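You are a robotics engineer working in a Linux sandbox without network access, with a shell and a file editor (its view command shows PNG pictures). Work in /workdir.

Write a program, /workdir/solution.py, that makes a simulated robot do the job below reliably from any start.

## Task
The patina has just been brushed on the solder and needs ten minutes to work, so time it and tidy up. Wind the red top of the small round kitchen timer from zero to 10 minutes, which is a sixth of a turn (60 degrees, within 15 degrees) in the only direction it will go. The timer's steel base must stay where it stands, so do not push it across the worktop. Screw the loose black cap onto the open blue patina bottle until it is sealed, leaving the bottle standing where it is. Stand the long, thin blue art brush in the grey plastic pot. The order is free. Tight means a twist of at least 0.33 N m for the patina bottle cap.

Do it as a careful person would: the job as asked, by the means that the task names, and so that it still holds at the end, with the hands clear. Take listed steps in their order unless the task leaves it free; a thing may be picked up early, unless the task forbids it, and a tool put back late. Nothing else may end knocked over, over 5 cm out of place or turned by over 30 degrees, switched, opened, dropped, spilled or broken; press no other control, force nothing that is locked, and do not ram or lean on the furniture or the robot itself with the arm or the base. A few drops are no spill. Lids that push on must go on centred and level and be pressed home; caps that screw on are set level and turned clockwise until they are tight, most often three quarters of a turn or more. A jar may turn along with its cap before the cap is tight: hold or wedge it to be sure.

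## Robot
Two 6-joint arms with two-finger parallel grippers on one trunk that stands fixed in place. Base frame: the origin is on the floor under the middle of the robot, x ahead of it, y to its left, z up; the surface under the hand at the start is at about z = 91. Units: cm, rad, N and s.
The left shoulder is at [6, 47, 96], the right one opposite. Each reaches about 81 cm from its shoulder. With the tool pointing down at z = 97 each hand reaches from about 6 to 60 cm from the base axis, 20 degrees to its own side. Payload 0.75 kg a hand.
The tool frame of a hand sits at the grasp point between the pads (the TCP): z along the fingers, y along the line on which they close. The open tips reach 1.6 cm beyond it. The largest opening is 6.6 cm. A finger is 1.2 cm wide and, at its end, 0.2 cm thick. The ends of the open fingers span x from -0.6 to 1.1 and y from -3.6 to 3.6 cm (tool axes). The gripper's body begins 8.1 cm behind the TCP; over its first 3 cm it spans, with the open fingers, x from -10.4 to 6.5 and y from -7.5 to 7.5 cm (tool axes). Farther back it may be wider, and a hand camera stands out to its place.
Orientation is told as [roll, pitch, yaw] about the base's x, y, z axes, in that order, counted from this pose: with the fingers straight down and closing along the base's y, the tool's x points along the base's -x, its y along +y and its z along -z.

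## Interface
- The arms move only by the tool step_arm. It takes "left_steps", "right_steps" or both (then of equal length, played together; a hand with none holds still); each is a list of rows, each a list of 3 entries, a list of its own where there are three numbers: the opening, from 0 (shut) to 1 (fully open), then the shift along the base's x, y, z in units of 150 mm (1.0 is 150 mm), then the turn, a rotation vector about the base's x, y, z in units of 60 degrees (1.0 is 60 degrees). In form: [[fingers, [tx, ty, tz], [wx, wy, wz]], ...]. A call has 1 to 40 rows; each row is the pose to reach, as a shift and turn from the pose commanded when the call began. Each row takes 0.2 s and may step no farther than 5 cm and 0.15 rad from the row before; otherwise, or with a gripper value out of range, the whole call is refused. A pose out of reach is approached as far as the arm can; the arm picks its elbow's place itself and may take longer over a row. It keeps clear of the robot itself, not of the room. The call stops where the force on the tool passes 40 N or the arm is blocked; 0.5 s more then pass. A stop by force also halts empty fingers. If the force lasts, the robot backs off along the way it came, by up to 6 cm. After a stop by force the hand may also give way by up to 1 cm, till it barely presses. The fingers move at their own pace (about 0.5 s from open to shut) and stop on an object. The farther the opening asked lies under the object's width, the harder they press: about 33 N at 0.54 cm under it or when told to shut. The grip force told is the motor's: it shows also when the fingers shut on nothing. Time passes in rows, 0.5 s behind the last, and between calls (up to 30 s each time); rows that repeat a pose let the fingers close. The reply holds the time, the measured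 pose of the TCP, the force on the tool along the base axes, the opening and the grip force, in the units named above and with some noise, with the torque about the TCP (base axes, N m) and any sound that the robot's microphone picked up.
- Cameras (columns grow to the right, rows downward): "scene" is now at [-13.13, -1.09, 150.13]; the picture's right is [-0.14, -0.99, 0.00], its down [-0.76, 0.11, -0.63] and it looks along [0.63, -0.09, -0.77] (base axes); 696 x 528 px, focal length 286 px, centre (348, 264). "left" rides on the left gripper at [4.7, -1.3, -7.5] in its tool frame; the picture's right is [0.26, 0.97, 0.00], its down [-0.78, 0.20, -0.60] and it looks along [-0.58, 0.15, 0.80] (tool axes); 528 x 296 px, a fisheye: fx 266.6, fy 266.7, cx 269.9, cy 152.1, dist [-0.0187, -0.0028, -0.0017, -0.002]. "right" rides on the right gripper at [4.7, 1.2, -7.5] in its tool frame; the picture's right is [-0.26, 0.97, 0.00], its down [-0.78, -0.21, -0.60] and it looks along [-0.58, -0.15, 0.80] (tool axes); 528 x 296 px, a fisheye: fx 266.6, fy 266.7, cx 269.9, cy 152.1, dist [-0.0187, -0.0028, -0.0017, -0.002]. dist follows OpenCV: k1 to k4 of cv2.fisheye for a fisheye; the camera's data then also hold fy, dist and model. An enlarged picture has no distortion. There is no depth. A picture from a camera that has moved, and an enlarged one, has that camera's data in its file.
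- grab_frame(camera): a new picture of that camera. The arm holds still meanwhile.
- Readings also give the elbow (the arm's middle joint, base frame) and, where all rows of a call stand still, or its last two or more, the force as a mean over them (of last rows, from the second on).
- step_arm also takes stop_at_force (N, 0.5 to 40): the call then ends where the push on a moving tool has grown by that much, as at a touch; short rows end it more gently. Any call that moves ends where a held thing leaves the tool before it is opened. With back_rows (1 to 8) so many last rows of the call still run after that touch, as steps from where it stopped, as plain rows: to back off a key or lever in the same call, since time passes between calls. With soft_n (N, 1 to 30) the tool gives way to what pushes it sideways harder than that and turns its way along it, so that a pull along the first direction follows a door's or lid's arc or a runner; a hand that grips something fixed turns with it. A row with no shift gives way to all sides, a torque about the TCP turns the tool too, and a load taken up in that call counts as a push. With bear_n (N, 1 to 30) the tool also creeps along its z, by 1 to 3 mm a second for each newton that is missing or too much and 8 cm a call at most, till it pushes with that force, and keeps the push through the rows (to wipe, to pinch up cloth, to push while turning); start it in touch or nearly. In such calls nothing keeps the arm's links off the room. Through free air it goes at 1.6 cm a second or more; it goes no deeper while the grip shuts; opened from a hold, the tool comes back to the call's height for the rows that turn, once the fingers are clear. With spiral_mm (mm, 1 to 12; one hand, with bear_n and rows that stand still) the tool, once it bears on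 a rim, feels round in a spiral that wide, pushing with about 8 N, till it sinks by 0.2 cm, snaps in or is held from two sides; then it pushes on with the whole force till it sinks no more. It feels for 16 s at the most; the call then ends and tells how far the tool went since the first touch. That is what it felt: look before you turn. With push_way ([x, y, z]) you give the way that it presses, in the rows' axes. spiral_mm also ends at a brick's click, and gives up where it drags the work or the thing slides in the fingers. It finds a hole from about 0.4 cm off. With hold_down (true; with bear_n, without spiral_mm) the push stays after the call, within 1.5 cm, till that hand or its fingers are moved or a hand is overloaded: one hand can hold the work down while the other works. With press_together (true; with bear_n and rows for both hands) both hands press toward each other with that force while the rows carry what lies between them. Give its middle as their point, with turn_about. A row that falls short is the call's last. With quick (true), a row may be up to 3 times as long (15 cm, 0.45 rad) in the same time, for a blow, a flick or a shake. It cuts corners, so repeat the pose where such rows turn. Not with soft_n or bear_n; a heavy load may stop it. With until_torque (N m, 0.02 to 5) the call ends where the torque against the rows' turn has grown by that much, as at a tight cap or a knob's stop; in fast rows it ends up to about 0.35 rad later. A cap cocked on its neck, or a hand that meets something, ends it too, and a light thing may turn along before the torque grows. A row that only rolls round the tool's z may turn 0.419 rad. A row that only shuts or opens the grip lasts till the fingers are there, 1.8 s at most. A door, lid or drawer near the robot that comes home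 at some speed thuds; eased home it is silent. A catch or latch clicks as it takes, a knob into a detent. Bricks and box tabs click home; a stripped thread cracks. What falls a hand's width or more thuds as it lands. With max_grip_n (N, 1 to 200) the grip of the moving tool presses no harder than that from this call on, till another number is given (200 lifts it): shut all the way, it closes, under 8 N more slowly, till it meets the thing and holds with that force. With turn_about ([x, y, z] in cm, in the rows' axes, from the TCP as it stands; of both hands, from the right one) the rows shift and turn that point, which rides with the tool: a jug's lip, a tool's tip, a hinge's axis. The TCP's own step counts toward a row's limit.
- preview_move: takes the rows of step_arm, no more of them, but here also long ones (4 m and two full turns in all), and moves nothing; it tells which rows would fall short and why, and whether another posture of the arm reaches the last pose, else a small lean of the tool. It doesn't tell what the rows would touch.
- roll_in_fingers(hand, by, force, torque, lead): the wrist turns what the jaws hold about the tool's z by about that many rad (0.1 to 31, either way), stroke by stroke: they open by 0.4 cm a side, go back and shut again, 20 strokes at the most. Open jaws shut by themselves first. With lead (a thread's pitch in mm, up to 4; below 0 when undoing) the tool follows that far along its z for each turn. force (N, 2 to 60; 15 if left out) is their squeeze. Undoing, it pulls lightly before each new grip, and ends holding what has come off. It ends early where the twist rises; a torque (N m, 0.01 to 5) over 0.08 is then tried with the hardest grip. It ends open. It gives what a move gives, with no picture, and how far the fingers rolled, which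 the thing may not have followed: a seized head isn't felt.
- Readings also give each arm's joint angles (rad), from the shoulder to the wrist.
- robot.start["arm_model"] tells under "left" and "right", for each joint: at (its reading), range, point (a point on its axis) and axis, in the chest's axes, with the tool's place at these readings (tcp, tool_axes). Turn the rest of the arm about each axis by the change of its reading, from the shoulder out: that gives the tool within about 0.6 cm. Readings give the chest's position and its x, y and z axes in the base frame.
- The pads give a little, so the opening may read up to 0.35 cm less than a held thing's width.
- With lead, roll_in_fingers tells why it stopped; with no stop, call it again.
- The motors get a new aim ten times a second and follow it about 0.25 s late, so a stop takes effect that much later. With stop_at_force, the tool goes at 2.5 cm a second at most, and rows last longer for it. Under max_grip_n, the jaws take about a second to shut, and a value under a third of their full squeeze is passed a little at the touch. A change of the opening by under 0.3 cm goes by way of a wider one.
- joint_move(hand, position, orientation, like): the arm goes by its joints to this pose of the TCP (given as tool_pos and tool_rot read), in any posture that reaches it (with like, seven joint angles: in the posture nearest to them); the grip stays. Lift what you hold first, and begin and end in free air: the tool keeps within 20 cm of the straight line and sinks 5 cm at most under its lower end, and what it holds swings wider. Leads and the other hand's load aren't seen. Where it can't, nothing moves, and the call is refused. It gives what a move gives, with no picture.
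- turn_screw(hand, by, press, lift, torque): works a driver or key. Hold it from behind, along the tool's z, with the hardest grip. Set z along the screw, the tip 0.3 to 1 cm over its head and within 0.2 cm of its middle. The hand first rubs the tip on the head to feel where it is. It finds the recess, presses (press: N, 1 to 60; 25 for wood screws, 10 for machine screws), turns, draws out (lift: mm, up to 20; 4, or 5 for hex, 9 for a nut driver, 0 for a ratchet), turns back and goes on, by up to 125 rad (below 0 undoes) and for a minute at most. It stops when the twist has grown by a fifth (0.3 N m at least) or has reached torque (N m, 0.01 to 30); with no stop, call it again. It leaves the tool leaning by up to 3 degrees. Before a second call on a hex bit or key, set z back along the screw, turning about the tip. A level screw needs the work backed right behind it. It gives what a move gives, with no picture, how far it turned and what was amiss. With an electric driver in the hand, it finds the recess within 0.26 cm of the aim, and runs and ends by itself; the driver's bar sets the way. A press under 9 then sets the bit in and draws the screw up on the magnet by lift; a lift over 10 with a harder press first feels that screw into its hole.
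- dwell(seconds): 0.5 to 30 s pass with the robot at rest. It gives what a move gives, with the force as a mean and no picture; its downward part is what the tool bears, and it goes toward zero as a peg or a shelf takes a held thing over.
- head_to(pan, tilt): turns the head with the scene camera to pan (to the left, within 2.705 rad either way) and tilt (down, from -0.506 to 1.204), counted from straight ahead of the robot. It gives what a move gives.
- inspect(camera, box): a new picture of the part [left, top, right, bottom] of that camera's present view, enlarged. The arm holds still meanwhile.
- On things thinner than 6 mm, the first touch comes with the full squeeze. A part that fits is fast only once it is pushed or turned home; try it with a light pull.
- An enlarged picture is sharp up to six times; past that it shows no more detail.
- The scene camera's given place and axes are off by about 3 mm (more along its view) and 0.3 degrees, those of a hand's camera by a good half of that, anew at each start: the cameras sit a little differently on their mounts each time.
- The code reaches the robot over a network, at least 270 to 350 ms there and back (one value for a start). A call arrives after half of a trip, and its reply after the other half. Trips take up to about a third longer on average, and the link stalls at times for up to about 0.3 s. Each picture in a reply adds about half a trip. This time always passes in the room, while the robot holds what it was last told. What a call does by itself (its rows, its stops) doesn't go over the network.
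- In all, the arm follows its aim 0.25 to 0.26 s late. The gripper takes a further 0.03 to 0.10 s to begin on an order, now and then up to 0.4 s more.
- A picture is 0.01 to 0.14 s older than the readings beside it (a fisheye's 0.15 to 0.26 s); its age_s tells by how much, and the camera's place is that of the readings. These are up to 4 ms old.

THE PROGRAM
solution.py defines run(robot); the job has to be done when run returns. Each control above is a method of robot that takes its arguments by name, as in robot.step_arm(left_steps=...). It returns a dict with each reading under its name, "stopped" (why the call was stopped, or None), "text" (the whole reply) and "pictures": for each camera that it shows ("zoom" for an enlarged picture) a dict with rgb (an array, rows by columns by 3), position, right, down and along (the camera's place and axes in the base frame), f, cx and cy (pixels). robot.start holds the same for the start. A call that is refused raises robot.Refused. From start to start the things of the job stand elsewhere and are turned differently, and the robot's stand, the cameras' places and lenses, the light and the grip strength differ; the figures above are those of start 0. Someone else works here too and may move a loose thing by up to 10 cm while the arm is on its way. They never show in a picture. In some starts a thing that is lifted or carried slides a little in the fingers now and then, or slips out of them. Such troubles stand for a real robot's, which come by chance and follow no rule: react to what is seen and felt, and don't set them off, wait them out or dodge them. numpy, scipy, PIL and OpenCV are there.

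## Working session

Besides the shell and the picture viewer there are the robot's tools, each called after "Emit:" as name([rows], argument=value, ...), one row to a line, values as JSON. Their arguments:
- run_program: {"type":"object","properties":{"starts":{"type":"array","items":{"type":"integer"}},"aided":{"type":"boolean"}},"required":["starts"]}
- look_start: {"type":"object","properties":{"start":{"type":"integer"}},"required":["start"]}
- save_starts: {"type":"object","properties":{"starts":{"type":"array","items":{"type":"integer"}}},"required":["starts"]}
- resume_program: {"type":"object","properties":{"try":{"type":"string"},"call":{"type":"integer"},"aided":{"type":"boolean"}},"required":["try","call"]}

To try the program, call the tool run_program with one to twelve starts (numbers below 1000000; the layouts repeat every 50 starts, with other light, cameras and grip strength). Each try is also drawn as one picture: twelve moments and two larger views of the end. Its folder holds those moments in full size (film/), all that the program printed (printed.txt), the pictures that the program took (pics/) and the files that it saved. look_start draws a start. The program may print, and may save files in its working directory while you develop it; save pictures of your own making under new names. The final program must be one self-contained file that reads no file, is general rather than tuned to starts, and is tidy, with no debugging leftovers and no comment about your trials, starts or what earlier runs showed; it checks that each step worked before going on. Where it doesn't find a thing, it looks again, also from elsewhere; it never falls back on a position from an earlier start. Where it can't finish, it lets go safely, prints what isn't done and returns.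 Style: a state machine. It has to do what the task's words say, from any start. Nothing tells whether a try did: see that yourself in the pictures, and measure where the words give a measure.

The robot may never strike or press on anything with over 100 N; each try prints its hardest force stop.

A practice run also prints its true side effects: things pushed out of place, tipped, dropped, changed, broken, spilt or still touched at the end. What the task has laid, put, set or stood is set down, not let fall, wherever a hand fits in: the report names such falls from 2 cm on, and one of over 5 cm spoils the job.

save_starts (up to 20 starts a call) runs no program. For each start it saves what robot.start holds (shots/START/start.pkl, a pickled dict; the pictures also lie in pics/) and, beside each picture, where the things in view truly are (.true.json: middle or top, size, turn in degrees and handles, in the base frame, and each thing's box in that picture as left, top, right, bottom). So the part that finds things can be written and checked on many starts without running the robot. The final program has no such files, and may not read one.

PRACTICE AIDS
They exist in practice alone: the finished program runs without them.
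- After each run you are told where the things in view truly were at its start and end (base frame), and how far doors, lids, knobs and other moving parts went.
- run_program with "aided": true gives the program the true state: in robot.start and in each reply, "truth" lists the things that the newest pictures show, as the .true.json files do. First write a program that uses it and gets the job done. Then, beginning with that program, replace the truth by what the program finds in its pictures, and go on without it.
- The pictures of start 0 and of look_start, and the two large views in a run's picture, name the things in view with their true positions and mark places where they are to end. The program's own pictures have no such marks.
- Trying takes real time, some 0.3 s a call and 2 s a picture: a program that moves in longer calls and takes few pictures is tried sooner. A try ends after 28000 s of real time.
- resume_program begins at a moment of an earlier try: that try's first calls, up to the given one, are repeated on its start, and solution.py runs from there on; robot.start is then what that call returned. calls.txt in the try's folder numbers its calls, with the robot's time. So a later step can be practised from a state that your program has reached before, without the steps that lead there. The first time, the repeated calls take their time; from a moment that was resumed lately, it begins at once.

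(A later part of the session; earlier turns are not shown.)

```bash
cd /workdir && cat src/arm.py
```

```text
from things import *  # DEV

# ---------------------------------------------------------------- moving the arms

SHIFT_UNIT, TURN_UNIT = 15.0, np.pi / 3
JOINT_STIFFNESS = np.array([220.0, 250.0, 220.0, 80.0, 80.0, 20.0])
OFFSET_SPREAD = np.array([0.02, 0.02, 0.025, 0.04, 0.04, 0.04, 0.8, 0.6, 0.6])
STRAIGHT_ELBOW = np.pi / 2 - UPPER_ARM_ELEVATION
FLAT_CLUTTER = 0.6
FINGER_BALLS = [(0.3, 0.2, 0.9, 0.7), (0.15, 0.5, -1.0, 1.2), (0.0, 0.9, -3.3, 2.1), (0.0, 1.3, -5.5, 2.6)]
BODY_BALLS = [(0, y, -8.8, 3.1) for y in (-5.2, -1.8, 1.8, 5.2)] + [
    (-0.7, 0, -12, 3.6), (0, 0, -16, 3.6), (-5, 0, -12.5, 2.2), (-8.8, 0, -12, 3.2)]


class Setback(Exception):
    """A step did not work out."""


class Rig:
    """The robot, its latest readings, what the head sees, and what stands in the arms' way."""

    def __init__(self, robot):
        self.robot = robot
        self.readings = robot.start
        self.worktop = WorktopMap()
        self.overview = None
        self.obstacles = {}
        self.arms = {hand: Arm(self, hand) for hand in SIDE}

    def call(self, name, **arguments):
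        try:
            reply = getattr(self.robot, name)(**arguments)
        except self.robot.Refused as refusal:
            raise Setback(f"{name} was refused: {refusal}") from refusal
        if "left_tool_pos" in reply:
            self.readings = reply
        trace_call(self, name, arguments, reply)  # DEV
        return reply

    @contextmanager
    def supposing(self, name, xy, bulk):
        """Lets plans be made as if a thing stood at xy."""
        real = self.obstacles
        self.obstacles = {**real, name: (xy, bulk)}
        try:
            yield
        finally:
            self.obstacles = real

    def picture(self, camera):
        return View(self.call("grab_frame", camera=camera)["pictures"][camera])

    def enlarge(self, camera, view, point, half):
        """An enlarged picture, 2 * half of the view's pixels in size, centred on a point."""
        middle = np.clip(view.project(point), half, view.size - half)
        box = [int(round(v)) for v in (*(middle - half), *(middle + half))]
        return View(self.call("inspect", camera=camera, box=box)["pictures"]["zoom"])

    def close_up(self, point, half_width=56.0):
        view = self.overview
        return self.enlarge("scene", view, point, half_width * view.size / view.size[0])


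class Arm:
    """One arm. Goals are true poses; the errors of its joint readings are learnt from its camera."""

    def __init__(self, rig, hand):
        self.rig, self.hand = rig, hand
        self.fitted_mount = fit_mount(View(rig.robot.start["pictures"][hand]), hand)
        self.aim = self.read
        self.opening = FULL_OPENING
        self.offsets = np.zeros(9)
        self.sightings = []
        self.friction = np.zeros((2, 6))
        self.load = np.zeros((0, 4))
        self.way_out = None
        self.supposed = None

    def reading(self, name):
        return np.array(self.rig.readings[f"{self.hand}_{name}"], float)

    @property
    def mount(self):
        return self.fitted_mount or CAMERA_MOUNT[self.hand]

    @property
    def read(self):
        axes = Rotation.from_euler("xyz", self.reading("tool_rot")).as_matrix() @ DOWN
        return Pose(self.reading("tool_pos"), axes)

    @property
    def joints(self):
        return np.delete(self.reading("joint angles"), 2)

    @property
    def width(self):
        return float(self.reading("gripper_width"))

    @property
    def pose(self):
        return self.pose_at(self.joints).shifted(self.read.p - arm_points(self.hand, self.joints)[2].p)

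    def pose_at(self, q):
        return arm_points(self.hand, q + self.offsets[:6])[2].shifted(self.offsets[6:])

    def postures(self, pose):
        return [wrap(q - self.offsets[:6]) for q in postures(self.hand, pose.shifted(-self.offsets[6:]))]

    def posture_near(self, pose, near):
        q = min(self.postures(pose), key=lambda q: np.abs(q - near).sum(), default=None)
        if q is None or np.abs(q - near).max() > 0.8:
            raise Setback(f"the {self.hand} hand cannot reach {np.round(pose.p, 1)}")
        return q

    # ------------------------------------------------------------ seeing

    def look(self):
        """Takes a picture and, if it shows enough worktop, learns where the hand truly is."""
        view = self.rig.picture(self.hand)
        if self.fitted_mount is None and self.width > FULL_OPENING - 0.06:
            self.fitted_mount = fit_mount(view, self.hand)
        before = self.pose  # DEV
        view.pose = self.pose @ self.mount
        if self.rig.worktop.locate(view):
            rounding = self.read.p - arm_points(self.hand, self.joints)[2].p
            self.learn(self.joints, (view.pose @ self.mount.inv()).shifted(-rounding))
        trace("   look", self.hand, self.pose.p - before.p, np.degrees(rotvec(self.pose.R @ before.R.T)), getattr(self.rig.worktop, "info", 0))  # DEV
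        return view

    def learn(self, q, true):
        self.sightings = [s for s in self.sightings if np.abs(s[0] - q).max() > 0.1][-9:] + [(q, true)]
        weights = [1.0] * (len(self.sightings) - 1) + [6.0]

        def misfit(offsets):
            self.offsets = offsets
            errors = [offsets / OFFSET_SPREAD]
            for weight, (angles, seen) in zip(weights, self.sightings):
                pose = self.pose_at(angles)
                errors += [weight * (pose.p - seen.p) / 0.15, weight * rotvec(pose.R @ seen.R.T) / 0.007]
            return np.concatenate(errors)

        self.offsets = least_squares(misfit, self.offsets, x_scale=OFFSET_SPREAD, method="lm").x

    def zoom(self, view, point, half=85):
        """An enlarged picture round a point of the view that the hand has just taken."""
        zoom = self.rig.enlarge(self.hand, view, point, half)
        zoom.pose = view.pose @ view.told.inv() @ zoom.told
        return zoom

    # ------------------------------------------------------------ keeping clear

    def balls(self, q, width):
        """Balls (x, y, z, radius) round the fingers, and round the rest of the arm."""
        elbow, wrist, tool = arm_points(self.hand, q + self.offsets[:6])
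        hand = np.array([(x, side * (width / 2 + y), z, r) for x, y, z, r in FINGER_BALLS for side in (-1, 1)]
                        + [(5.0, CAMERA_MOUNT[self.hand].p[1], -8.4, 1.6)] + BODY_BALLS)
        links = np.vstack([np.linspace(wrist, elbow, 7), np.linspace(elbow, shoulder(self.hand), 7)[1:4]])
        balls = np.column_stack([np.vstack([tool(hand[:, :3]), links]) + self.offsets[6:],
                                 np.append(hand[:, 3], [4.2] * len(links))])
        return balls[:2 * len(FINGER_BALLS)], balls[2 * len(FINGER_BALLS):]

    def clearance(self, q, width=None, touching=None, load=None):
        """The least gap to the worktop, the things on it and the other arm. Fingers may touch one thing."""
        fingers, body = self.balls(q, max(self.opening, self.width) if width is None else width)
        if load is not None:
            body = np.vstack([body, np.column_stack([self.pose_at(q)(load[:, :3]), load[:, 3]])])
        whole = np.vstack([fingers, body])
        other = self.rig.arms[OTHER[self.hand]]
        others = other.balls(other.joints if other.supposed is None else other.supposed, other.width)
        block, forearm = body[len(BODY_BALLS):][:1], body[len(BODY_BALLS) + 2:][:4]
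        gaps = [np.min(body[:, 2] - body[:, 3]) - TABLE_Z - FLAT_CLUTTER, 3 * ball_gap(block, forearm),
                ball_gap(whole, np.vstack(others))]
        for name, (xy, bulk) in self.rig.obstacles.items():
            gaps += [post_gap(body if name == touching else whole, xy, *size) for size in bulk]
        return min(gaps)

    def raised(self, q, height):
        """The posture with the shoulder drawn back until the fingers are this high."""
        offset = self.pose_at(q).p - shoulder(self.hand)
        distance = np.linalg.norm(offset)
        rise = np.arcsin(min((TABLE_Z + height - shoulder(self.hand)[2]) / distance, 0.85))
        lift = max(rise - np.arcsin(offset[2] / distance), 0.0)
        return np.array([q[0], max(q[1] - lift, JOINT_LOW[1] + 0.1), *q[2:]])

    # ------------------------------------------------------------ moving

    def send(self, aims, **options):
        """Plays commanded poses as rows; gives the reason if the robot stopped short."""
        aims = subdivide([self.aim] + list(aims), 4.5, 0.14)
        for first in range(0, len(aims), 21):
            rows = [[float(self.opening / FULL_OPENING), ((aim.p - self.aim.p) / SHIFT_UNIT).tolist(),
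                     (rotvec(aim.R @ self.aim.R.T) / TURN_UNIT).tolist()] for aim in aims[first:first + 21]]
            self.aim = aims[first:first + 21][-1]
            stopped = self.rig.call("step_arm", **{f"{self.hand}_steps": rows}, **options)["stopped"]
            if stopped:
                self.aim = self.read
                return stopped
        return None

    def command(self, q, sense=0.0, press=0.0):
        """The pose to command so that joints turning in this sense stop at q, bearing down by press N."""
        elbow, wrist, tool = arm_points(self.hand, q)
        outward = heading(-SIDE[self.hand] * q[0])
        r_elbow, r_wrist, r_tool = [(p - shoulder(self.hand)) @ outward for p in (elbow, wrist, tool.p)]
        backward = [3, 6 + 0.45 * r_wrist + 0.3 * r_tool, 6 + 0.3 * (r_tool - r_elbow), 3, 4, 2]
        trail = np.array([backward, [-2, 2, 0, -2, -3, -3]]) / 1000 + self.friction
        share = (1 + sense) / 2
        q_aim = q - (1 - share) * trail[0] - share * trail[1]
        if press:
            lever = np.array([arm_points(self.hand, q + step)[2].p[2] - tool.p[2] for step in np.eye(6) * 0.01])
            q_aim = q_aim - press * lever / JOINT_STIFFNESS
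        return arm_points(self.hand, q_aim)[2]

    def follow(self, path, hold=1, press=0.0, **options):
        """Goes through joint angles, leading each joint by what its friction holds it back."""
        aims, last, sense = [], self.joints, np.zeros(6)
        for q in path:
            moving = np.abs(q - last) > 0.0012
            sense = np.where(moving, np.sign(q - last), sense)
            last = np.where(moving, q, last)
            aims.append(self.command(q, sense, press))
        stopped = self.send(aims + aims[-1:] * hold + [self.command(path[-1], 0.0, press)], **options)
        trace_follow(self, path, sense, press, hold, stopped)  # DEV
        if stopped and "torque grew" not in stopped:
            raise Setback(stopped)
        return sense

    def glide(self, goals, pace=1.0, swing=0.1, hold=3, free=True, **options):
        """Goes in straight lines through true poses, pace cm and swing rad a row; free of contact or not."""
        path = [self.joints]
        for pose in subdivide([self.pose] + list(goals), pace, swing):
            path.append(self.posture_near(pose, path[-1]))
        sense = self.follow(path[1:], hold, **options)
        if free:
            miss = np.clip(self.joints - path[-1], -0.008, 0.008)
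            self.friction += 0.35 * miss * np.array([sense < 0, sense > 0])

    def settle(self, goal, tolerance=0.12, tries=4):
        for _ in range(tries):
            distance, angle = self.pose.gap(goal)
            if distance < tolerance and angle < 0.015:
                break
            self.glide([goal])

    def grip(self, width, force=200):
        self.opening = width
        self.send([self.aim] * 2, max_grip_n=force)

    def swing_to(self, q):
        """Goes straight through the joint angles to q, in hops that keep off the straight wrist."""
        start = self.joints
        hops = np.linspace(start, q, int(np.abs(q - start)[:5].max() / 1.2) + 2)[1:-1]
        for hop in [hop for hop in hops if abs(hop[4]) > 0.15] + [q]:
            aim = self.command(hop)
            self.rig.call("joint_move", hand=self.hand, position=aim.p.tolist(), like=np.insert(hop, 2, 0).tolist(),
                          orientation=Rotation.from_matrix(aim.R @ DOWN).as_euler("xyz").tolist())
            self.aim = aim
            if self.rig.readings["stopped"]:
                self.aim = self.read
                raise Setback(self.rig.readings["stopped"])

    def ease_to(self, q):
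        change = np.abs(q - self.joints).max()
        if change > 0.03:
            self.follow(np.linspace(self.joints, q, int(change / 0.05) + 2)[1:])

    def fly_over(self, q):
        """Rises and swings to a posture high above q, by a way that is clear."""
        routes = []
        for height in (21, 28, 36):
            start, end = self.raised(self.joints, height), self.raised(q, height)
            gap = min(self.clearance(step, load=self.load) for step in np.linspace(start, end, 30))
            routes.append((min(gap, 3.5), -height, start, end))
        gap, _, start, end = max(routes, key=lambda route: route[:2])
        if gap < 0.5:
            raise Setback(f"the {self.hand} arm has no clear way")
        self.ease_to(start)
        self.swing_to(end)

    def withdraw(self):
        """Backs out of the thing at hand."""
        way_out, self.way_out = self.way_out, None
        if way_out is not None:
            self.glide([Pose(self.pose(way_out), self.pose.R)], pace=1.5, hold=1, free=False)

    def park(self):
        """Goes out of the head's sight of the worktop."""
        self.withdraw()
        q = postures(self.hand, Pose([25, 55 * SIDE[self.hand], 120], DOWN))[0]
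        if np.abs(q - self.joints).max() > 0.1:
            self.fly_over(q)


def subdivide(poses, pace, swing):
    """The poses after the first, with more between them so that no step is too long."""
    steps = []
    for a, b in zip(poses, poses[1:]):
        distance, angle = a.gap(b)
        count = max(1, int(np.ceil(max(distance / pace, angle / swing))))
        steps += [a.toward(b, (i + 1) / count) for i in range(count)]
    return steps


def ball_gap(some, others):
    distances = np.linalg.norm(some[:, None, :3] - others[None, :, :3], axis=-1)
    return np.min(distances - some[:, None, 3] - others[None, :, 3])


def post_gap(balls, xy, radius, height):
    """The least gap between balls and an upright cylinder on the worktop."""
    outside = np.maximum(np.linalg.norm(balls[:, :2] - xy, axis=1) - radius, 0)
    return np.min(np.hypot(outside, np.maximum(balls[:, 2] - TABLE_Z - height, 0)) - balls[:, 3])
```

```bash
cd /workdir && cat src/plan.py src/tracing.py dev/build.py dev/tr.sh
```

```text
from arm import *  # DEV

# ---------------------------------------------------------------- choosing how to take hold

TILTS = (0.0, 0.15, 0.3, 0.42, 0.54, 0.66)
HOVER = np.array([0.0, 0.0, -4.8])
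CAP_OPENING, BRUSH_OPENING = 5.0, 2.8
POT_FLOOR, POT_RIM = 0.4, 10.0
CAP_ON_TABLE, CAP_ON_RIM, CAP_SEATED = 0.8, 15.6, 14.6


class Plan:
    """Poses that an arm is to take in turn, with what else was chosen for them."""

    def __init__(self, cost, poses, **choices):
        self.cost, self.poses, self.arm, self.path = cost, poses, None, None
        self.__dict__.update(choices)


def cost_of(plan):
    return plan.cost if plan else np.inf


def strain(arm, q, width, touching):
    """How awkward a posture is: stretched, near a limit or close to things. Infinite if it won't do."""
    bend, margin = q[2] + arm.offsets[2] - STRAIGHT_ELBOW, joint_margin(q)
    if bend < 0.4 or margin < 0.06 or abs(q[4]) < 0.18:
        return np.inf
    gap = arm.clearance(q, width, touching)
    if gap < 0.6:
        return np.inf
    return (2 * ramp(bend, 0.7, 0.4) ** 2 + ramp(margin, 0.3, 0.06) + ramp(abs(q[4]), 0.35, 0.18)
            + 2 * ramp(gap, 2.5, 0.6) ** 2)


def best_plan(arm, plans, width, touching=None, sequel=None):
    """The least awkward plan, counting in the plan that sequel makes to follow it; None if none will do."""
    best = None
    for plan in sorted(plans, key=cost_of):
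        if plan.cost >= cost_of(best):
            break
        options = list(takewhile(len, map(arm.postures, plan.poses)))
        if len(options) < len(plan.poses):
            continue
        paths, costs = np.swapaxes(options, 0, 1), [np.inf, np.inf]
        for wrist, path in enumerate(paths):
            if np.all(np.abs(np.diff(path, axis=0)) < 0.9) and min(map(joint_margin, path)) > 0.06:
                way_down = [arm.raised(path[0], plan.poses[0].p[2] - TABLE_Z + rise) for rise in (4, 8)]
                costs[wrist] = max(strain(arm, q, width, touching) for q in [*way_down, *path]) + abs(path[0, 3]) / 20
        plan.cost, plan.arm, plan.path = plan.cost + min(costs), arm, paths[np.argmin(costs)]
        if sequel and plan.cost < cost_of(best):
            plan.cost += sequel(plan)
        best = min(best, plan, key=cost_of)
    return best


def hovering(pose):
    return Pose(pose(HOVER), pose.R)


def pinch(point, axes, below):
    """The pose that has a point between the pads, with the fingertips reaching this far below it."""
    corner = 0.55 * abs(axes[2, 0])
    return Pose(point - axes @ (0.3, 0.0, 1.6 + (below - corner) / axes[2, 2]), axes)


def cap_grasp(xy, height, axes):
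    return pinch(above(xy, height), axes, 0.58)


def timer_grasp(xy, axes):
    return pinch(above(xy, 4.5), axes, 0.6)


def brush_grasp(brush, distance, axes):
    return pinch(brush.at(distance), axes, 0.35 - abs(axes[2, 1]))


def plan_look(arm, xy, tilts=TILTS):
    """A pose from which the hand's camera sees the worktop round xy."""
    plans = []
    for tilt, yaw, height in product(tilts, (0.0, -0.4, 0.4), (21.0, 17.0)):
        axes = tool_axes(bearing(arm.hand, xy) + yaw, tilt)
        pose = Pose(above(xy, 0) - axes @ (-2.5, 0.0, height / np.cos(tilt)), axes)
        plans.append(Plan(2 * tilt + abs(yaw) + (21 - height) / 8, [pose]))
    return best_plan(arm, plans, FULL_OPENING)


def plan_cap_pick(arm, xy, tilt):
    poses = {yaw: cap_grasp(xy, CAP_ON_TABLE, tool_axes(bearing(arm.hand, xy) + yaw, tilt))
             for yaw in np.linspace(-2.8, 2.8, 29)}
    plans = [Plan(0.2 * abs(yaw), [hovering(pose), pose]) for yaw, pose in poses.items()]
    return best_plan(arm, plans, CAP_OPENING, "cap")


def plan_screwing(arm, xy, tilts=TILTS):
    """How to turn the cap of the bottle at xy: the hand's tilt, and how far a stroke reaches back and on."""
    best = None
    yaws = np.linspace(2.8, -2.8, 57)
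    for tilt in takewhile(lambda tilt: 4 * tilt < cost_of(best), tilts):
        poses = [cap_grasp(xy, CAP_SEATED, tool_axes(bearing(arm.hand, xy) + yaw, tilt)) for yaw in yaws]
        strains = np.array([strain(arm, options[0], CAP_OPENING, "bottle") if options else np.inf
                            for options in map(arm.postures, poses)] + [np.inf])
        plans = []
        for entry in np.flatnonzero(np.isfinite(strains)):
            blocked = np.flatnonzero(strains > max(1.3, strains[entry] + 0.5))
            back = yaws[max(blocked[blocked < entry], default=-1) + 1] - yaws[entry]
            onward = yaws[entry] - yaws[blocked[blocked > entry][0] - 1]
            if back + onward > 0.35:
                plans.append(Plan(4 * tilt + 6 * max(1.0 - back - onward, 0) + 0.3 * abs(yaws[entry]),
                                  [hovering(poses[entry]), poses[entry]], tilt=tilt, back=back, onward=onward))
        best = min(best, best_plan(arm, plans, CAP_OPENING, "bottle"), key=cost_of)
    return best


def plan_hold(arm, xy):
    """How to take the bottle at xy from the side so that the other hand has room to turn its cap."""
    other = arm.rig.arms[OTHER[arm.hand]]
    unhindered = cost_of(plan_screwing(other, xy))

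    def hindrance(plan):
        arm.supposed = plan.path[-1]
        cost = cost_of(plan_screwing(other, xy))
        arm.supposed = None
        return cost - unhindered

    plans = []
    for tilt, yaw, height, depth in product((1.3, 1.4, 1.5, 1.58), np.linspace(-0.75, 0.75, 11), (8, 9.6), (0, 0.7)):
        axes = tool_axes(bearing(arm.hand, xy) + yaw, tilt)
        pose = Pose(above(xy, height) - depth * axes[:, 2], axes)
        cost = 3 * abs(tilt - 1.5) + 0.5 * abs(yaw) + 0.5 * depth + 0.1 * (height - 8)
        plans.append(Plan(cost, [hovering(pose), pose]))
    return best_plan(arm, plans, FULL_OPENING, "bottle", hindrance) if unhindered < np.inf else None


def plan_carry(arm, xy, spot):
    """How to take the bottle by its cap from xy to a spot, if nothing stands between."""
    swept = np.column_stack([np.linspace(above(xy, 1), above(spot, 1), 10), np.full(10, 2.6)])
    for name, (place, bulk) in arm.rig.obstacles.items():
        if name != "bottle":
            gaps = [post_gap(balls, place, *bulk[0]) for balls in (swept, swept[[0, -1]])]
            if gaps[0] < max(0.3, min(1.5, gaps[1] - 0.1)):
                return None
    plans = []
    for tilt, yaw in product(TILTS, (0.0, -0.5, 0.5)):
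        axes = tool_axes(bearing(arm.hand, xy) + yaw, tilt)
        here, there = cap_grasp(xy, CAP_SEATED, axes), cap_grasp(spot, CAP_SEATED, axes)
        plans.append(Plan(4 * tilt + abs(yaw), [hovering(here), here, there, hovering(there)]))
    return best_plan(arm, plans, CAP_OPENING, "bottle")


def plan_winding(arm, xy, angle):
    plans = []
    for tilt, yaw in product(TILTS, np.linspace(-1.8, 1.8, 25)):
        pose = timer_grasp(xy, tool_axes(bearing(arm.hand, xy) + yaw + angle / 2, tilt))
        arc = [pose.turned(-share * angle, xy) for share in np.linspace(0, 1, 4)]
        plans.append(Plan(4 * tilt + 0.3 * abs(yaw), [hovering(arc[0]), *arc, hovering(arc[-1])], angle=angle))
    return best_plan(arm, plans, FULL_OPENING, "timer")


def plan_brush_pick(arm, brush, distances, sequel=None):
    """How to pinch the lying brush at one of these distances from its tip, best the first."""
    along = np.arctan2(brush.axis[1], brush.axis[0])
    plans = []
    for distance, tilt, flip, roll in product(distances, np.linspace(-0.8, 0.8, 17), (0, np.pi), (0, -0.25, 0.25)):
        pose = brush_grasp(brush, distance, turn(roll * brush.axis) @ tool_axes(along + flip, tilt))
        plans.append(Plan(2 * abs(tilt) + 8 * abs(roll) + 0.3 * abs(distance - distances[0]),
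                          [hovering(pose), pose], distance=distance, held=brush.moved(pose.inv())))
    return best_plan(arm, plans, BRUSH_OPENING, sequel=sequel)


def plan_standing(arm, held, pot):
    """How to lower the held brush, handle first, to the floor of the pot, and to back away."""
    plans = []
    upright = turn(np.arccos(held.axis[2]) * unit(np.cross(held.axis, EZ)))
    leans = [(0.0, 0.0)] + list(product((0.17, 0.33), np.arange(6) * np.pi / 3))
    for spin, (lean, toward) in product(np.arange(20) * np.pi / 10, leans):
        axes = rot_z(spin) @ upright
        outward = heading(np.arctan2(axes[1, 2], axes[0, 2]) + toward)
        axes = turn(lean * np.cross(EZ, outward)) @ axes
        tips = np.linspace(above(pot, POT_RIM + 3.0), above(pot, POT_FLOOR + 0.3) - 4.5 * lean * outward, 4)
        poses = [Pose(tip - axes @ held.tip, axes) for tip in tips]
        plans.append(Plan(1.5 * (0.33 - lean) + 0.3 * (1 - np.cos(toward)), poses + [hovering(poses[-1])], tips=tips))
    return best_plan(arm, plans, FULL_OPENING)
import numpy as np, os, pickle
np.set_printoptions(precision=2,suppress=True,linewidth=250)
STATE={'n':0,'t':0,'f':None,'truth':None}
def trace(*a):
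    if 'runs' not in os.getcwd(): return
    if STATE['f'] is None: STATE['f']=open('trace.txt','w',buffering=1)
    print('%3d %5.1f'%(STATE['n'],STATE['t']),*[round(float(x),3) if isinstance(x,(float,np.floating)) else x for x in a],file=STATE['f'])
KNOWN=('t:','left_','right_','chest','head pan','left joints','right joints','taken')
def trace_call(rig,name,args,reply):
    STATE['n']+=1; STATE['t']=reply.get('t',STATE['t'])
    if 'truth' in reply: STATE['truth']=reply['truth']
    extra=[l for l in reply['text'].split('\n') if not l.startswith(KNOWN) and 'times; it has' not in l]
    if extra or reply.get('stopped'): trace('  !',name,reply.get('stopped'),extra)
def truth(*names):
    out=[]
    for t in STATE['truth'] or []:
        if t['name'] in names and 'centre' in t: out.append((t['name'].split()[-1],t['centre'],t.get('yaw',t.get('now')),t.get('tilt')))
    return out
def trace_follow(arm,path,sense,press,hold,stopped):
    if 'runs' not in os.getcwd(): return
    trace('   glide',arm.hand,np.round((arm.joints-path[-1])*1000).astype(int),sense.astype(int),arm.pose.p-arm.pose_at(path[-1]).p,'F',arm.reading('ft_force'))
    with open('follow.pkl','ab') as f:
        pickle.dump(dict(hand=arm.hand,path=np.array(path),sense=sense,press=press,hold=hold,stopped=stopped,q=arm.joints,aim=(arm.aim.p,arm.aim.R),F=arm.reading('ft_force'),M=arm.reading('moment'),fr=arm.friction.copy(),w=arm.width,op=arm.opening),f)
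"""build.py dev|final : joins the parts into solution.py"""
import sys,re
mode=sys.argv[1]; out=[]
for part in ('geo','cam','things','arm','plan','job'):
    lines=open(f'/workdir/src/{part}.py').read().split('\n')
    lines=[l for l in lines if not (l.endswith('# DEV') and (mode=='final' or 'import *' in l))]
    out.append('\n'.join(lines).strip('\n'))
s='\n\n\n'.join(out)+'\n'
if mode=='dev': s=s.replace('from tracing import',"import sys; sys.path.insert(0,'/workdir/src')\nfrom tracing import")
s=re.sub(r'\n{4,}','\n\n\n',s)
compile(s,'solution.py','exec'); open('/workdir/solution.py','w').write(s); print(len(s.split('\n')),'lines')
#!/bin/bash
# usage: tr.sh [run folder] : compact trace
d=${1:-$(ls -d /workdir/runs/* | tail -1)}
grep -v "   glide\|   look" $d/trace.txt | sed -e "s/'bottle', //; s/'cap', //; s/  */ /g; s/\[ /[/g" | cut -c1-${2:-200}
```

```bash
cd /workdir && sed -n 1,330p src/job.py
```

```text
from plan import *  # DEV

# ---------------------------------------------------------------- keeping track of the things

LOOKS = {"timer": [TIMER], "pot": [POT], "bottle": [OPEN_BOTTLE, CAPPED_BOTTLE], "cap": [CAP]}
LEAST_OUTLINE = {"timer": 0.6, "pot": 0.5, "bottle": 0.55, "cap": 0.65}


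class Scene:
    """Where the things were last seen."""

    def __init__(self, rig):
        self.rig = rig
        self.shapes = {}
        self.brush = None

    def place(self, name):
        return self.rig.obstacles[name][0]

    def note(self, name, shape, xy):
        self.shapes[name] = shape
        self.rig.obstacles[name] = (xy, shape.bulk)

    def survey(self):
        """With the arms out of the way, maps the worktop and finds what the head can see on it."""
        rig = self.rig
        for arm in rig.arms.values():
            arm.park()
        if rig.overview is None:
            rig.call("head_to", pan=0.0, tilt=0.8)
        rig.overview = rig.picture("scene")
        views = [rig.close_up(above(xy, 0), 0.28 * rig.overview.focal[0])
                 for xy in ((42, -28), (42, 30), (42, 0), (68, -10), (68, 33))]
        for view in views:
            rig.worktop.add(view)
        self.brush = max(map(find_brush, views), key=lambda found: found[1])[0]
        rig.obstacles, self.shapes = {}, {}
        for name in LOOKS:
            if name != "cap" or self.shapes.get("bottle") is not CAPPED_BOTTLE:
                self.spot(name, rig.overview, rig.close_up)
        if "pot" in self.shapes and stands_in_pot(rig.close_up(above(self.place("pot"), 11)), self.place("pot")):
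            rig.obstacles["brush"] = (self.place("pot"), STANDING_BRUSH)
        trace("survey", {k: v[0] for k, v in rig.obstacles.items()}, self.shapes.get("bottle") is CAPPED_BOTTLE, self.brush and (self.brush.at(11.25), self.brush.axis))  # DEV

    def spot(self, name, view, enlarge, near=None):
        """Looks for a thing by its colour, and makes sure by its outline in an enlarged picture."""
        _, radius, height = LOOKS[name][0].core
        for guess in likely_places(view, LOOKS[name][0], near):
            zoom = enlarge(above(guess, height))
            fits = [(*fit_round(zoom, shape, fit_round(zoom, shape, guess, 1.3 * radius)[0], 0.8), shape)
                    for shape in LOOKS[name]]
            xy, seen, shape = max(fits, key=lambda fit: fit[1])
            trace("   spot", name, guess, xy, [round(fit[1], 2) for fit in fits])  # DEV
            if seen > LEAST_OUTLINE[name]:
                self.note(name, shape, xy)
                return True
        return False

    def hand_views(self, first):
        """Pictures from the hands: behind one thing that may hide others from the head, then all over."""
        rig = self.rig
        spots = [np.array(xy, float) for xy in product((36, 55), (-30, -8, 14, 36))]
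        if first in rig.obstacles:
            behind = rig.overview.on_plane(rig.overview.project(above(self.place(first), 8)))[:2]
            spots = sorted(spots + [behind], key=lambda xy: np.linalg.norm(xy - behind))
        for xy in spots:
            arm = rig.arms["left" if xy[1] > 0 else "right"]
            rig.arms[OTHER[arm.hand]].park()
            plan = plan_look(arm, xy)
            if plan:
                arm.fly_over(plan.path[0])
                arm.ease_to(plan.path[0])
                yield arm, arm.look()

    def find(self, name):
        if name in self.shapes:
            return self.place(name)
        for arm, view in self.hand_views("bottle"):
            if self.spot(name, view, lambda point: arm.zoom(view, point)):
                return self.place(name)
        raise Setback(f"the {name} was not found")

    def find_brush(self):
        if self.brush is None:
            self.brush = next(filter(None, (find_brush(view)[0] for _, view in self.hand_views("pot"))), None)
        if self.brush is None:
            raise Setback("the brush was not found")
        return self.brush

    def check_unmoved(self):
        """Makes sure from the head that no thing has turned up somewhere else."""
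        view = self.rig.picture("scene")
        for name, shape in list(self.shapes.items()):
            old = self.place(name)
            if colour_patch(view, shape, old[None, None])[0, 0] < 0.45:
                moved = self.spot(name, view, self.rig.close_up, old) and np.linalg.norm(self.place(name) - old) > 1.5
                if moved:
                    raise Setback(f"the {name} has moved")
                self.note(name, shape, old)

    def sight(self, view, name):
        """A thing's exact place, from the camera of a hand that is close to it."""
        xy, seen = fit_round(view, self.shapes[name], self.place(name))
        trace("   sight", name, xy - self.place(name), seen)  # DEV
        if seen < 0.45:
            raise Setback(f"the {name} is not where it was")
        self.note(name, self.shapes[name], xy)
        return xy


# ---------------------------------------------------------------- the job

STANDING_BRUSH = [(10.0, 21.5)]
THREAD_LEAD = 0.3 / (2 * np.pi)
TIGHT_TWIST = 0.5
TEN_MINUTES = np.radians(60.0)
RUN_DOWN = np.radians(0.1)
TRIES = 5


class State(Enum):
    SURVEY = auto()
    PICK_CAP = auto()
    SEAT_CAP = auto()
    HOLD_BOTTLE = auto()
    FETCH_BOTTLE = auto()
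    TIGHTEN_CAP = auto()
    RETURN_BOTTLE = auto()
    PICK_BRUSH = auto()
    FETCH_BRUSH = auto()
    STAND_BRUSH = auto()
    WIND_TIMER = auto()
    LET_GO = auto()
    DONE = auto()


def needed(plan, purpose):
    if plan is None:
        raise Setback(f"no way was found to {purpose}")
    trace("plan", purpose, plan.arm.hand, plan.cost, plan.path[0], "tilt", np.arccos(-plan.poses[0].R[2, 2]), {k: round(v, 2) for k, v in plan.__dict__.items() if isinstance(v, float)})  # DEV
    return plan


class Job:
    """The state machine. Each state is a method that returns the next state or raises a Setback."""

    def __init__(self, robot):
        self.rig = Rig(robot)
        self.scene = Scene(self.rig)
        self.left, self.right = self.rig.arms["left"], self.rig.arms["right"]
        self.chore = None
        self.setbacks = {chore: [] for chore in (None, "cap", "bottle", "brush", "timer")}
        self.sealed = False
        self.bottle_home = None
        self.held_cap = self.held_brush = self.picked_up = None
        self.wound, self.wound_at = 0.0, 0.0

    def run(self):
        state = State.SURVEY
        for _ in range(150):
            trace("STATE", state.name, truth("patina bottle", "patina bottle cap", "patina brush", "timer dial"))  # DEV
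            if state is State.DONE:
                break
            try:
                state = getattr(self, state.name.lower())()
            except Setback as setback:
                print(f"{state.name}: {setback}")
                trace("SETBACK", state.name, setback)  # DEV
                self.setbacks[self.chore].append(setback)
                state = State.LET_GO
        for chore in self.left_to_do():
            print(f"Not done: {chore}")

    # ------------------------------------------------------------ deciding

    def timer_reading(self):
        return max(self.wound - RUN_DOWN * (self.rig.readings["t"] - self.wound_at), 0.0)

    def left_to_do(self):
        astray = self.bottle_home is not None
        undone = {"cap": not self.sealed, "bottle": astray, "brush": "brush" not in self.rig.obstacles,
                  "timer": self.timer_reading() < TEN_MINUTES - np.radians(10)}
        return [chore for chore in undone if undone[chore]]

    def survey(self):
        self.chore = None
        if len(self.setbacks[None]) >= TRIES:
            return State.DONE
        self.scene.survey()
        chores = [chore for chore in self.left_to_do() if len(self.setbacks[chore]) < TRIES]
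        if chores == ["brush", "timer"] and not self.timer_can_wait():
            chores.reverse()
        if not chores:
            return State.DONE
        self.chore = chores[0]
        if self.chore == "cap":
            self.scene.find("bottle")
            return State.HOLD_BOTTLE if self.scene.shapes["bottle"] is CAPPED_BOTTLE else State.PICK_CAP
        return {"bottle": State.RETURN_BOTTLE, "brush": State.PICK_BRUSH, "timer": State.WIND_TIMER}[self.chore]

    def timer_can_wait(self):
        """The timer is best wound last, as it runs down, unless the standing brush would be in the way."""
        if self.timer_reading() > TEN_MINUTES * 0.6 or not {"pot", "timer"} <= set(self.scene.shapes):
            return True
        at_once = cost_of(self.winding_plan(TEN_MINUTES))
        with self.rig.supposing("brush", self.scene.place("pot"), STANDING_BRUSH):
            return cost_of(self.winding_plan(TEN_MINUTES)) <= at_once + 1.0

    def let_go(self):
        """After a setback: puts back what is carried, opens the hands and backs them off."""
        plan, self.picked_up = self.picked_up, None
        if plan and plan.arm.width > 0.35:
            with suppress(Setback):
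                plan.arm.withdraw()
                plan.arm.fly_over(plan.path[0])
                plan.arm.ease_to(plan.path[0])
                plan.arm.way_out = HOVER
                plan.arm.glide([plan.poses[1].shifted(0.2 * EZ)], free=False)
        for arm in (self.right, self.left):
            with suppress(Setback):
                arm.load = arm.load[:0]
                if arm.opening == 0:
                    arm.grip(min(arm.width + 2.0, FULL_OPENING))
                arm.park()
        return State.SURVEY

    # ------------------------------------------------------------ taking hold

    def approach(self, plan, opening=None):
        """Brings the hand to the plan's first pose and gives its picture from there."""
        arm = plan.arm
        if opening is not None and opening != arm.opening:
            arm.grip(opening)
        arm.fly_over(plan.path[0])
        arm.look()
        self.scene.check_unmoved()
        arm.ease_to(arm.posture_near(plan.poses[0], plan.path[0]))
        return arm.look()

    def close_in(self, plan, opening, grasp):
        """Brings the fingers round a thing, looking on the way; grasp(view) is the pose to end in."""
        arm = plan.arm
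        goal = grasp(self.approach(plan, opening))
        arm.way_out = HOVER
        arm.settle(Pose(goal(0.55 * HOVER), goal.R), 0.15, 3)
        goal = grasp(arm.look())
        arm.glide([goal], pace=0.6, free=False)
        arm.settle(goal, 0.15, 2)
        trace("closed in", arm.pose.p - goal.p)  # DEV
        if arm.pose.gap(goal)[0] > 0.45:
            raise Setback("the fingers did not get round the thing")
        return goal

    @staticmethod
    def squeeze(arm, name, width, force=200):
        arm.grip(0, force)
        trace("squeeze", name, arm.width, arm.reading("grip_force"))  # DEV
        if not width - 0.5 < arm.width < width + 0.35:
            raise Setback(f"the fingers closed to {arm.width:.1f} cm, not on the {name}")

    # ------------------------------------------------------------ the cap

    def pick_cap(self):
        arm, scene = self.right, self.scene
        cap = scene.find("cap")
        tilt = needed(plan_screwing(arm, scene.place("bottle")), "turn the cap").tilt
        plan = needed(plan_cap_pick(arm, cap, tilt), "pick up the cap")
        axes = plan.poses[0].R
        self.close_in(plan, CAP_OPENING, lambda view: cap_grasp(scene.sight(view, "cap"), CAP_ON_TABLE, axes))
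        self.held_cap = arm.pose.inv() @ Pose(above(scene.place("cap"), 0), np.eye(3))
        self.squeeze(arm, "cap", 3.1)
        del scene.shapes["cap"], self.rig.obstacles["cap"]
        self.picked_up = plan
        arm.withdraw()
        return State.SEAT_CAP

    def cap_in_hand(self, view):
        """Measures how the cap sits in the fingers: its middle, and the hand's tilt that makes it level."""
        arm, held = self.right, self.held_cap
        tool = view.pose @ arm.mount.inv()
        zoom = arm.zoom(view, tool(held(EZ)), 100)
        zoom.pose = tool.inv() @ zoom.pose
        fit, seen = fit_held_cap(zoom, held, EY)
        before, now = [np.arctan2(-pose.R[0, 2], -pose.R[2, 2]) for pose in (held, fit)]
        trace("held", fit(0.8 * EZ), np.degrees([before, now]), seen, arm.width)  # DEV
        if seen < 0.6 or arm.width < 2.6:
            raise Setback("the cap is not properly in the fingers")
        self.held_cap = fit if abs(now - before) > 0.08 else Pose(fit(EZ) - held.R[:, 2], held.R)
        return self.held_cap(0.8 * EZ), now if abs(now - before) > 0.08 else before

    def seat_cap(self):
        """Lowers the cap over the neck, feeling round if it lands on the rim, and starts the thread."""
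        arm, scene = self.right, self.scene
        _, tilt = self.cap_in_hand(arm.look())
        plan = needed(plan_screwing(arm, scene.place("bottle"), [tilt]), "set the cap on")
        view = self.approach(plan)
        neck = scene.sight(arm.zoom(view, above(scene.place("bottle"), 13.5)), "bottle")
        yaw = np.arctan2(-plan.poses[0].R[0, 1], plan.poses[0].R[1, 1])
        middle, tilt = self.cap_in_hand(view)

        def with_cap_at(height):
            axes = tool_axes(yaw, tilt)
            return Pose(above(neck, height) - axes @ middle, axes)

        def cap_height():
            return arm.pose(middle)[2] - TABLE_Z

        arm.way_out = 0.6 * HOVER
        arm.glide([with_cap_at(CAP_ON_RIM + 0.9)])
        middle, tilt = self.cap_in_hand(arm.look())
        arm.settle(with_cap_at(CAP_ON_RIM + 0.5), 0.08)
        trace("over", arm.pose(middle) - above(neck, 0), truth("patina bottle", "patina bottle cap"))  # DEV
        for radius in (0.0, 0.14, 0.25, 0.37, 0.2):
            if radius:
                resting = with_cap_at(cap_height())
                arm.glide([resting.turned(min(plan.back, 0.3) * np.sin(2 * angle) ** 2, neck).shifted(radius * heading(angle))
                           for angle in np.linspace(0, 2 * np.pi, 17)], hold=0, free=False, press=6)
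                trace("circled", arm.pose(middle) - above(neck, 0), truth("patina bottle", "patina bottle cap"))  # DEV
            arm.glide([with_cap_at(CAP_SEATED + 0.1)], pace=0.2, free=False)
            trace("lowered", radius, arm.pose(middle) - above(neck, 0), arm.reading("ft_force"), truth("patina bottle", "patina bottle cap"))  # DEV
            if cap_height() < CAP_SEATED + 0.42:
                break
        else:
            raise Setback("the cap does not go over the neck")
        self.picked_up, arm.way_out = None, HOVER
        arm.glide([with_cap_at(CAP_SEATED)], free=False, press=7)
        self.screw(plan, with_cap_at(cap_height()), neck, 2.6, 9)
        arm.grip(CAP_OPENING)
        arm.park()
        self.check_capped()
```

```bash
cd /workdir && sed -n 331,700p src/job.py
```

```text
        return State.HOLD_BOTTLE

    def check_capped(self):
        scene = self.scene
        view = self.rig.close_up(above(scene.place("bottle"), 11))
        (_, still_open), (xy, capped) = [fit_round(view, shape, scene.place("bottle")) for shape in LOOKS["bottle"]]
        trace("capped?", xy, still_open, capped)  # DEV
        if capped < max(still_open, 0.45):
            raise Setback("the cap does not show on the bottle")
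        scene.note("bottle", CAPPED_BOTTLE, xy)

    def twist(self):
        return -self.right.reading("moment") @ self.right.read.R[:, 2]

    def screw(self, plan, entry, xy, most, press):
        """Turns the gripped cap clockwise, stroke by stroke, until tight or by most rad; tells if it is tight."""
        arm = self.right
        angle, turned, step = 0.0, 0.0, 0.9

        def at(angle):
            return entry.turned(-angle, xy).shifted(-THREAD_LEAD * min(turned, 3.0) * EZ)

        while turned < most - 0.05:
            if angle > plan.onward - 0.04:
                arm.glide([at(angle)], hold=0, free=False)
                arm.grip(CAP_OPENING)
                back = max(-plan.back, angle - (most - turned) - 0.1, angle - 2.5)
                arm.glide([at(a) for a in np.linspace(angle, back, 8)], swing=0.13)
                arm.settle(at(back), 0.12, 2)
                self.squeeze(arm, "cap", 3.1)
                angle = back
            goal = min(angle + step, angle + most - turned, plan.onward)
            arm.glide([at(a) for a in np.linspace(angle, goal, int((goal - angle) / 0.05) + 2)[1:]],
                      hold=0, free=False, press=press, until_torque=0.3)
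            reached = goal + rotvec(arm.pose.R @ at(goal).R.T)[2]
            if self.rig.readings["stopped"]:
                goal, step = reached, 0.03
            else:
                step = 0.03 if self.twist() > 0.2 else min(3 * step, 0.9)
            turned, angle = turned + max(goal - angle, 0.03), goal
            trace("screw", angle, turned, "twist", self.twist(), arm.reading("ft_force"), arm.pose.p - at(angle).p, reached - goal, truth("patina bottle", "patina bottle cap"))  # DEV
            if self.twist() > TIGHT_TWIST:
                arm.glide([at(reached - 0.005)], hold=0, free=False)
                return True
        arm.glide([at(angle)], hold=0, free=False)
        return False

    def grip_cap_on_bottle(self, plan):
        axes = plan.poses[0].R
        pose = self.close_in(plan, CAP_OPENING,
                             lambda view: cap_grasp(self.scene.sight(view, "bottle"), CAP_SEATED - 0.1, axes))
        self.squeeze(plan.arm, "cap", 3.1)
        return pose

    def hold_bottle(self):
        arm, scene = self.left, self.scene
        xy = scene.place("bottle")
        if cost_of(plan_hold(arm, xy)) > 3.5:
            return State.FETCH_BOTTLE
        for tilt, spot in ((0.0, (40, 22)), (0.8, (50, 0))):
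            look = plan_look(arm, spot, [tilt])
            if look and len(arm.sightings) < 2:
                arm.fly_over(look.path[0])
                arm.look()
        plan = needed(plan_hold(arm, xy), "hold the bottle")
        view = self.approach(plan, FULL_OPENING)
        self.check_capped()
        trace("side", fit_round(view, CAPPED_BOTTLE, xy)[0] - xy, fit_round(view, CAPPED_BOTTLE, xy)[1], (fit_round(view, CAPPED_BOTTLE, xy)[0] - xy) @ plan.poses[1].R[:2, 1])  # DEV
        arm.way_out = HOVER
        arm.glide(plan.poses)
        arm.settle(plan.poses[1], 0.15, 2)
        self.squeeze(arm, "bottle", 5.2, 7)
        self.squeeze(arm, "bottle", 5.2)
        self.check_capped()
        return State.TIGHTEN_CAP

    def tighten_cap(self):
        plan = needed(plan_screwing(self.right, self.scene.place("bottle")), "turn the cap")
        pose = self.grip_cap_on_bottle(plan)
        self.sealed = self.screw(plan, pose, self.scene.place("bottle"), 9.0, 5)
        if not self.sealed:
            raise Setback("the cap turns without getting tight")
        self.right.grip(CAP_OPENING)
        self.right.park()
        self.left.grip(FULL_OPENING)
        return State.SURVEY

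    def fetch_bottle(self):
        """Brings the capped bottle just far enough for the left hand to hold it; it is put back after."""
        xy = self.scene.place("bottle")
        spots = [xy + distance * heading(angle)[:2]
                 for distance in np.arange(1.5, 20, 1.5) for angle in np.arange(16) * np.pi / 8]
        spots.sort(key=lambda spot: np.linalg.norm(spot - xy) - 12 * self.rig.worktop.bare(circle(spot, 6.0, 0)))
        for spot in spots:
            with self.rig.supposing("bottle", spot, CAPPED_BOTTLE.bulk):
                will_do = (np.linalg.norm(spot - shoulder("left")[:2]) < 80 and plan_carry(self.right, xy, spot)
                           and cost_of(plan_hold(self.left, spot)) < 2.0)
            if will_do:
                self.bottle_home = xy if self.bottle_home is None else self.bottle_home
                self.carry_bottle(spot)
                return State.HOLD_BOTTLE
        raise Setback("the left hand cannot get at the bottle")

    def return_bottle(self):
        self.scene.find("bottle")
        self.carry_bottle(self.bottle_home)
        self.bottle_home = None
        return State.SURVEY

    def carry_bottle(self, spot):
        arm, scene = self.right, self.scene
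        pose = self.grip_cap_on_bottle(needed(plan_carry(arm, scene.place("bottle"), spot), "shift the bottle"))
        xy, lift = scene.place("bottle"), 1.0 * EZ
        arm.glide([pose.shifted(lift)], pace=0.3, free=False)
        view = self.rig.close_up(above(xy, 11))
        view.pose = view.pose.shifted(pose.p - arm.pose.p)
        body = Round(None, [BOTTLE_SHOULDER], None)
        trace("lifted", arm.pose.p - pose.p, fit_round(view, body, xy)[0] - xy, spot - xy)  # DEV
        if np.linalg.norm(fit_round(view, body, xy)[0] - xy) > 0.55:
            arm.glide([pose], pace=0.3, free=False)
            raise Setback("the bottle does not come up with its cap")
        goal = pose.shifted(above(spot, 0) - above(xy, 0))
        arm.glide([goal.shifted(lift)], pace=0.7, free=False)
        arm.glide([goal], pace=0.3, free=False)
        arm.grip(CAP_OPENING)
        scene.note("bottle", CAPPED_BOTTLE, spot)
        arm.park()
        self.check_capped()

    # ------------------------------------------------------------ the brush

    def grip_brush(self, plan):
        def grasp(view):
            old, new = self.scene.brush, find_brush(view)[0]
            trace("   brush", new and (new.at(plan.distance) - old.at(plan.distance), np.cross(old.axis, new.axis)[2]), np.mean(handle_shows(view, old, np.linspace(plan.distance - 2, plan.distance + 2, 10))))  # DEV
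            return brush_grasp(old, plan.distance, plan.poses[0].R)

        pose = self.close_in(plan, BRUSH_OPENING, grasp)
        self.held_brush = self.scene.brush.moved(plan.arm.pose.inv())
        self.squeeze(plan.arm, "brush", 0.85)
        return pose

    def brush_plan(self, brush):
        pot = self.scene.place("pot")
        return plan_brush_pick(self.left, brush, (13.5, 14.5), lambda plan: cost_of(plan_standing(self.left, plan.held, pot)))

    def pick_brush(self):
        self.scene.find("pot")
        plan = self.brush_plan(self.scene.find_brush())
        if cost_of(plan) > 3.5:
            return State.FETCH_BRUSH
        self.grip_brush(needed(plan, "pick up the brush"))
        self.picked_up = plan
        self.left.load = np.column_stack([self.held_brush.at(np.linspace(0, BRUSH_LENGTH, 9)), np.ones(9)])
        self.left.withdraw()
        return State.STAND_BRUSH

    def fetch_brush(self):
        """Draws a brush that lies too far off, or too awkwardly, to where it can be taken properly."""
        arm, brush = self.left, self.scene.brush
        plan = needed(plan_brush_pick(arm, brush, (12.0, 10.0, 8.0, 15.0, 6.0)), "reach the brush")
        pose, line = plan.poses[1], np.linspace(-1, BRUSH_LENGTH, 24)
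        options = []
        for distance, way, angle in product((4, 6, 9, 12), np.linspace(-1.2, 1.2, 9), (0, -0.2, 0.2, -0.6, 0.6, -1.2, 1.2)):
            goal = pose.turned(angle, pose.p).shifted(-distance * heading(bearing("left", pose.p) + way))
            points = plan.held.moved(goal).at(line)
            balls = np.column_stack([points, np.full(len(line), 1.5)])
            if all(post_gap(balls, xy, *bulk[0]) > 0 for xy, bulk in self.rig.obstacles.values()):
                around = np.vstack([points + side * goal.R[:, 1] for side in (-1.5, 0, 1.5)])
                options.append((0.1 * distance + abs(angle) - 3 * self.rig.worktop.bare(around), goal))
        for _, goal in sorted(options, key=lambda option: option[0])[:60]:
            if (best_plan(arm, [Plan(0, [pose, pose.toward(goal, 0.5), goal, hovering(goal)])], BRUSH_OPENING)
                    and cost_of(self.brush_plan(plan.held.moved(goal))) < 2.5):
                pose = self.grip_brush(plan)
                arm.glide([pose.shifted(1.2 * EZ), goal.shifted(1.2 * EZ), goal.shifted(0.1 * EZ)], free=False)
                arm.grip(BRUSH_OPENING)
                return State.SURVEY
        raise Setback("there is no better place for the brush")

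    def stand_brush(self):
        arm, pot = self.left, self.scene.place("pot")
        plan = needed(plan_standing(arm, self.held_brush, pot), "stand the brush in the pot")
        self.approach(plan)
        if arm.width < 0.35:
            raise Setback("the brush has left the fingers")
        view = self.rig.close_up(above(pot, 15), 95.0)
        held = fit_held_brush(view, arm.pose, self.held_brush)
        trace("held brush", self.held_brush.tip, held and held.tip, fit_round(view, POT, pot), pot, truth("patina brush"))  # DEV
        held = held or self.held_brush
        axes = plan.poses[0].R
        poses = [Pose(tip - axes @ held.tip, axes) for tip in plan.tips]
        arm.glide(poses[:1])
        self.picked_up, arm.way_out = None, HOVER
        arm.glide(poses[1:], free=False)
        trace("in", arm.pose.p - poses[-1].p, self.rig.close_up(above(pot, 10), 95.0) and truth("patina brush", "brush pot"))  # DEV
        arm.load = arm.load[:0]
        arm.grip(1.6)
        arm.grip(FULL_OPENING)
        return State.SURVEY

    # ------------------------------------------------------------ the timer

    def winding_plan(self, angle):
        return min((plan_winding(arm, self.scene.place("timer"), angle) for arm in (self.left, self.right)), key=cost_of)

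    def read_dial(self):
        view = self.rig.close_up(above(self.scene.place("timer"), 4))
        xy, seen = fit_round(view, TIMER, self.scene.place("timer"))
        return Dial(view, xy) if seen > 0.7 else None

    def wind_timer(self):
        """Turns the top while bearing down on it, so that the worktop holds the base still."""
        scene = self.scene
        scene.find("timer")
        angle = TEN_MINUTES + np.radians(2 if "brush" in self.rig.obstacles else 5) - self.timer_reading()
        plan = needed(self.winding_plan(angle) or self.winding_plan(angle / 2), "wind the timer")
        arm, before = plan.arm, self.read_dial()
        pose = self.close_in(plan, FULL_OPENING, lambda view: timer_grasp(scene.sight(view, "timer"), plan.poses[0].R))
        self.squeeze(arm, "timer", 6.2)
        pose = pose.shifted((arm.pose.p - pose.p) * EZ)
        start = arm.pose
        arc = [pose.turned(-share * plan.angle, scene.place("timer")) for share in np.linspace(0, 1, 16)]
        arm.glide(arc[:1], free=False, press=9)
        try:
            arm.glide(arc, hold=1, free=False, press=9)
        finally:
            turned = -rotvec(arm.pose.R @ start.R.T)[2]
            self.wound, self.wound_at = self.timer_reading() + turned, self.rig.readings["t"]
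        trace("wound", np.degrees(turned), arm.reading("ft_force"), arm.pose.p - arc[-1].p)  # DEV
        arm.glide(arc[-1:], hold=0, free=False)
        arm.grip(FULL_OPENING)
        arm.park()
        after = self.read_dial()
        if before and after:
            self.wound += after.turn_since(before, turned) - turned
        trace("dial", np.degrees(self.wound), truth("timer dial", "kitchen timer"))  # DEV
        return State.SURVEY


def run(robot):
    Job(robot).run()
```

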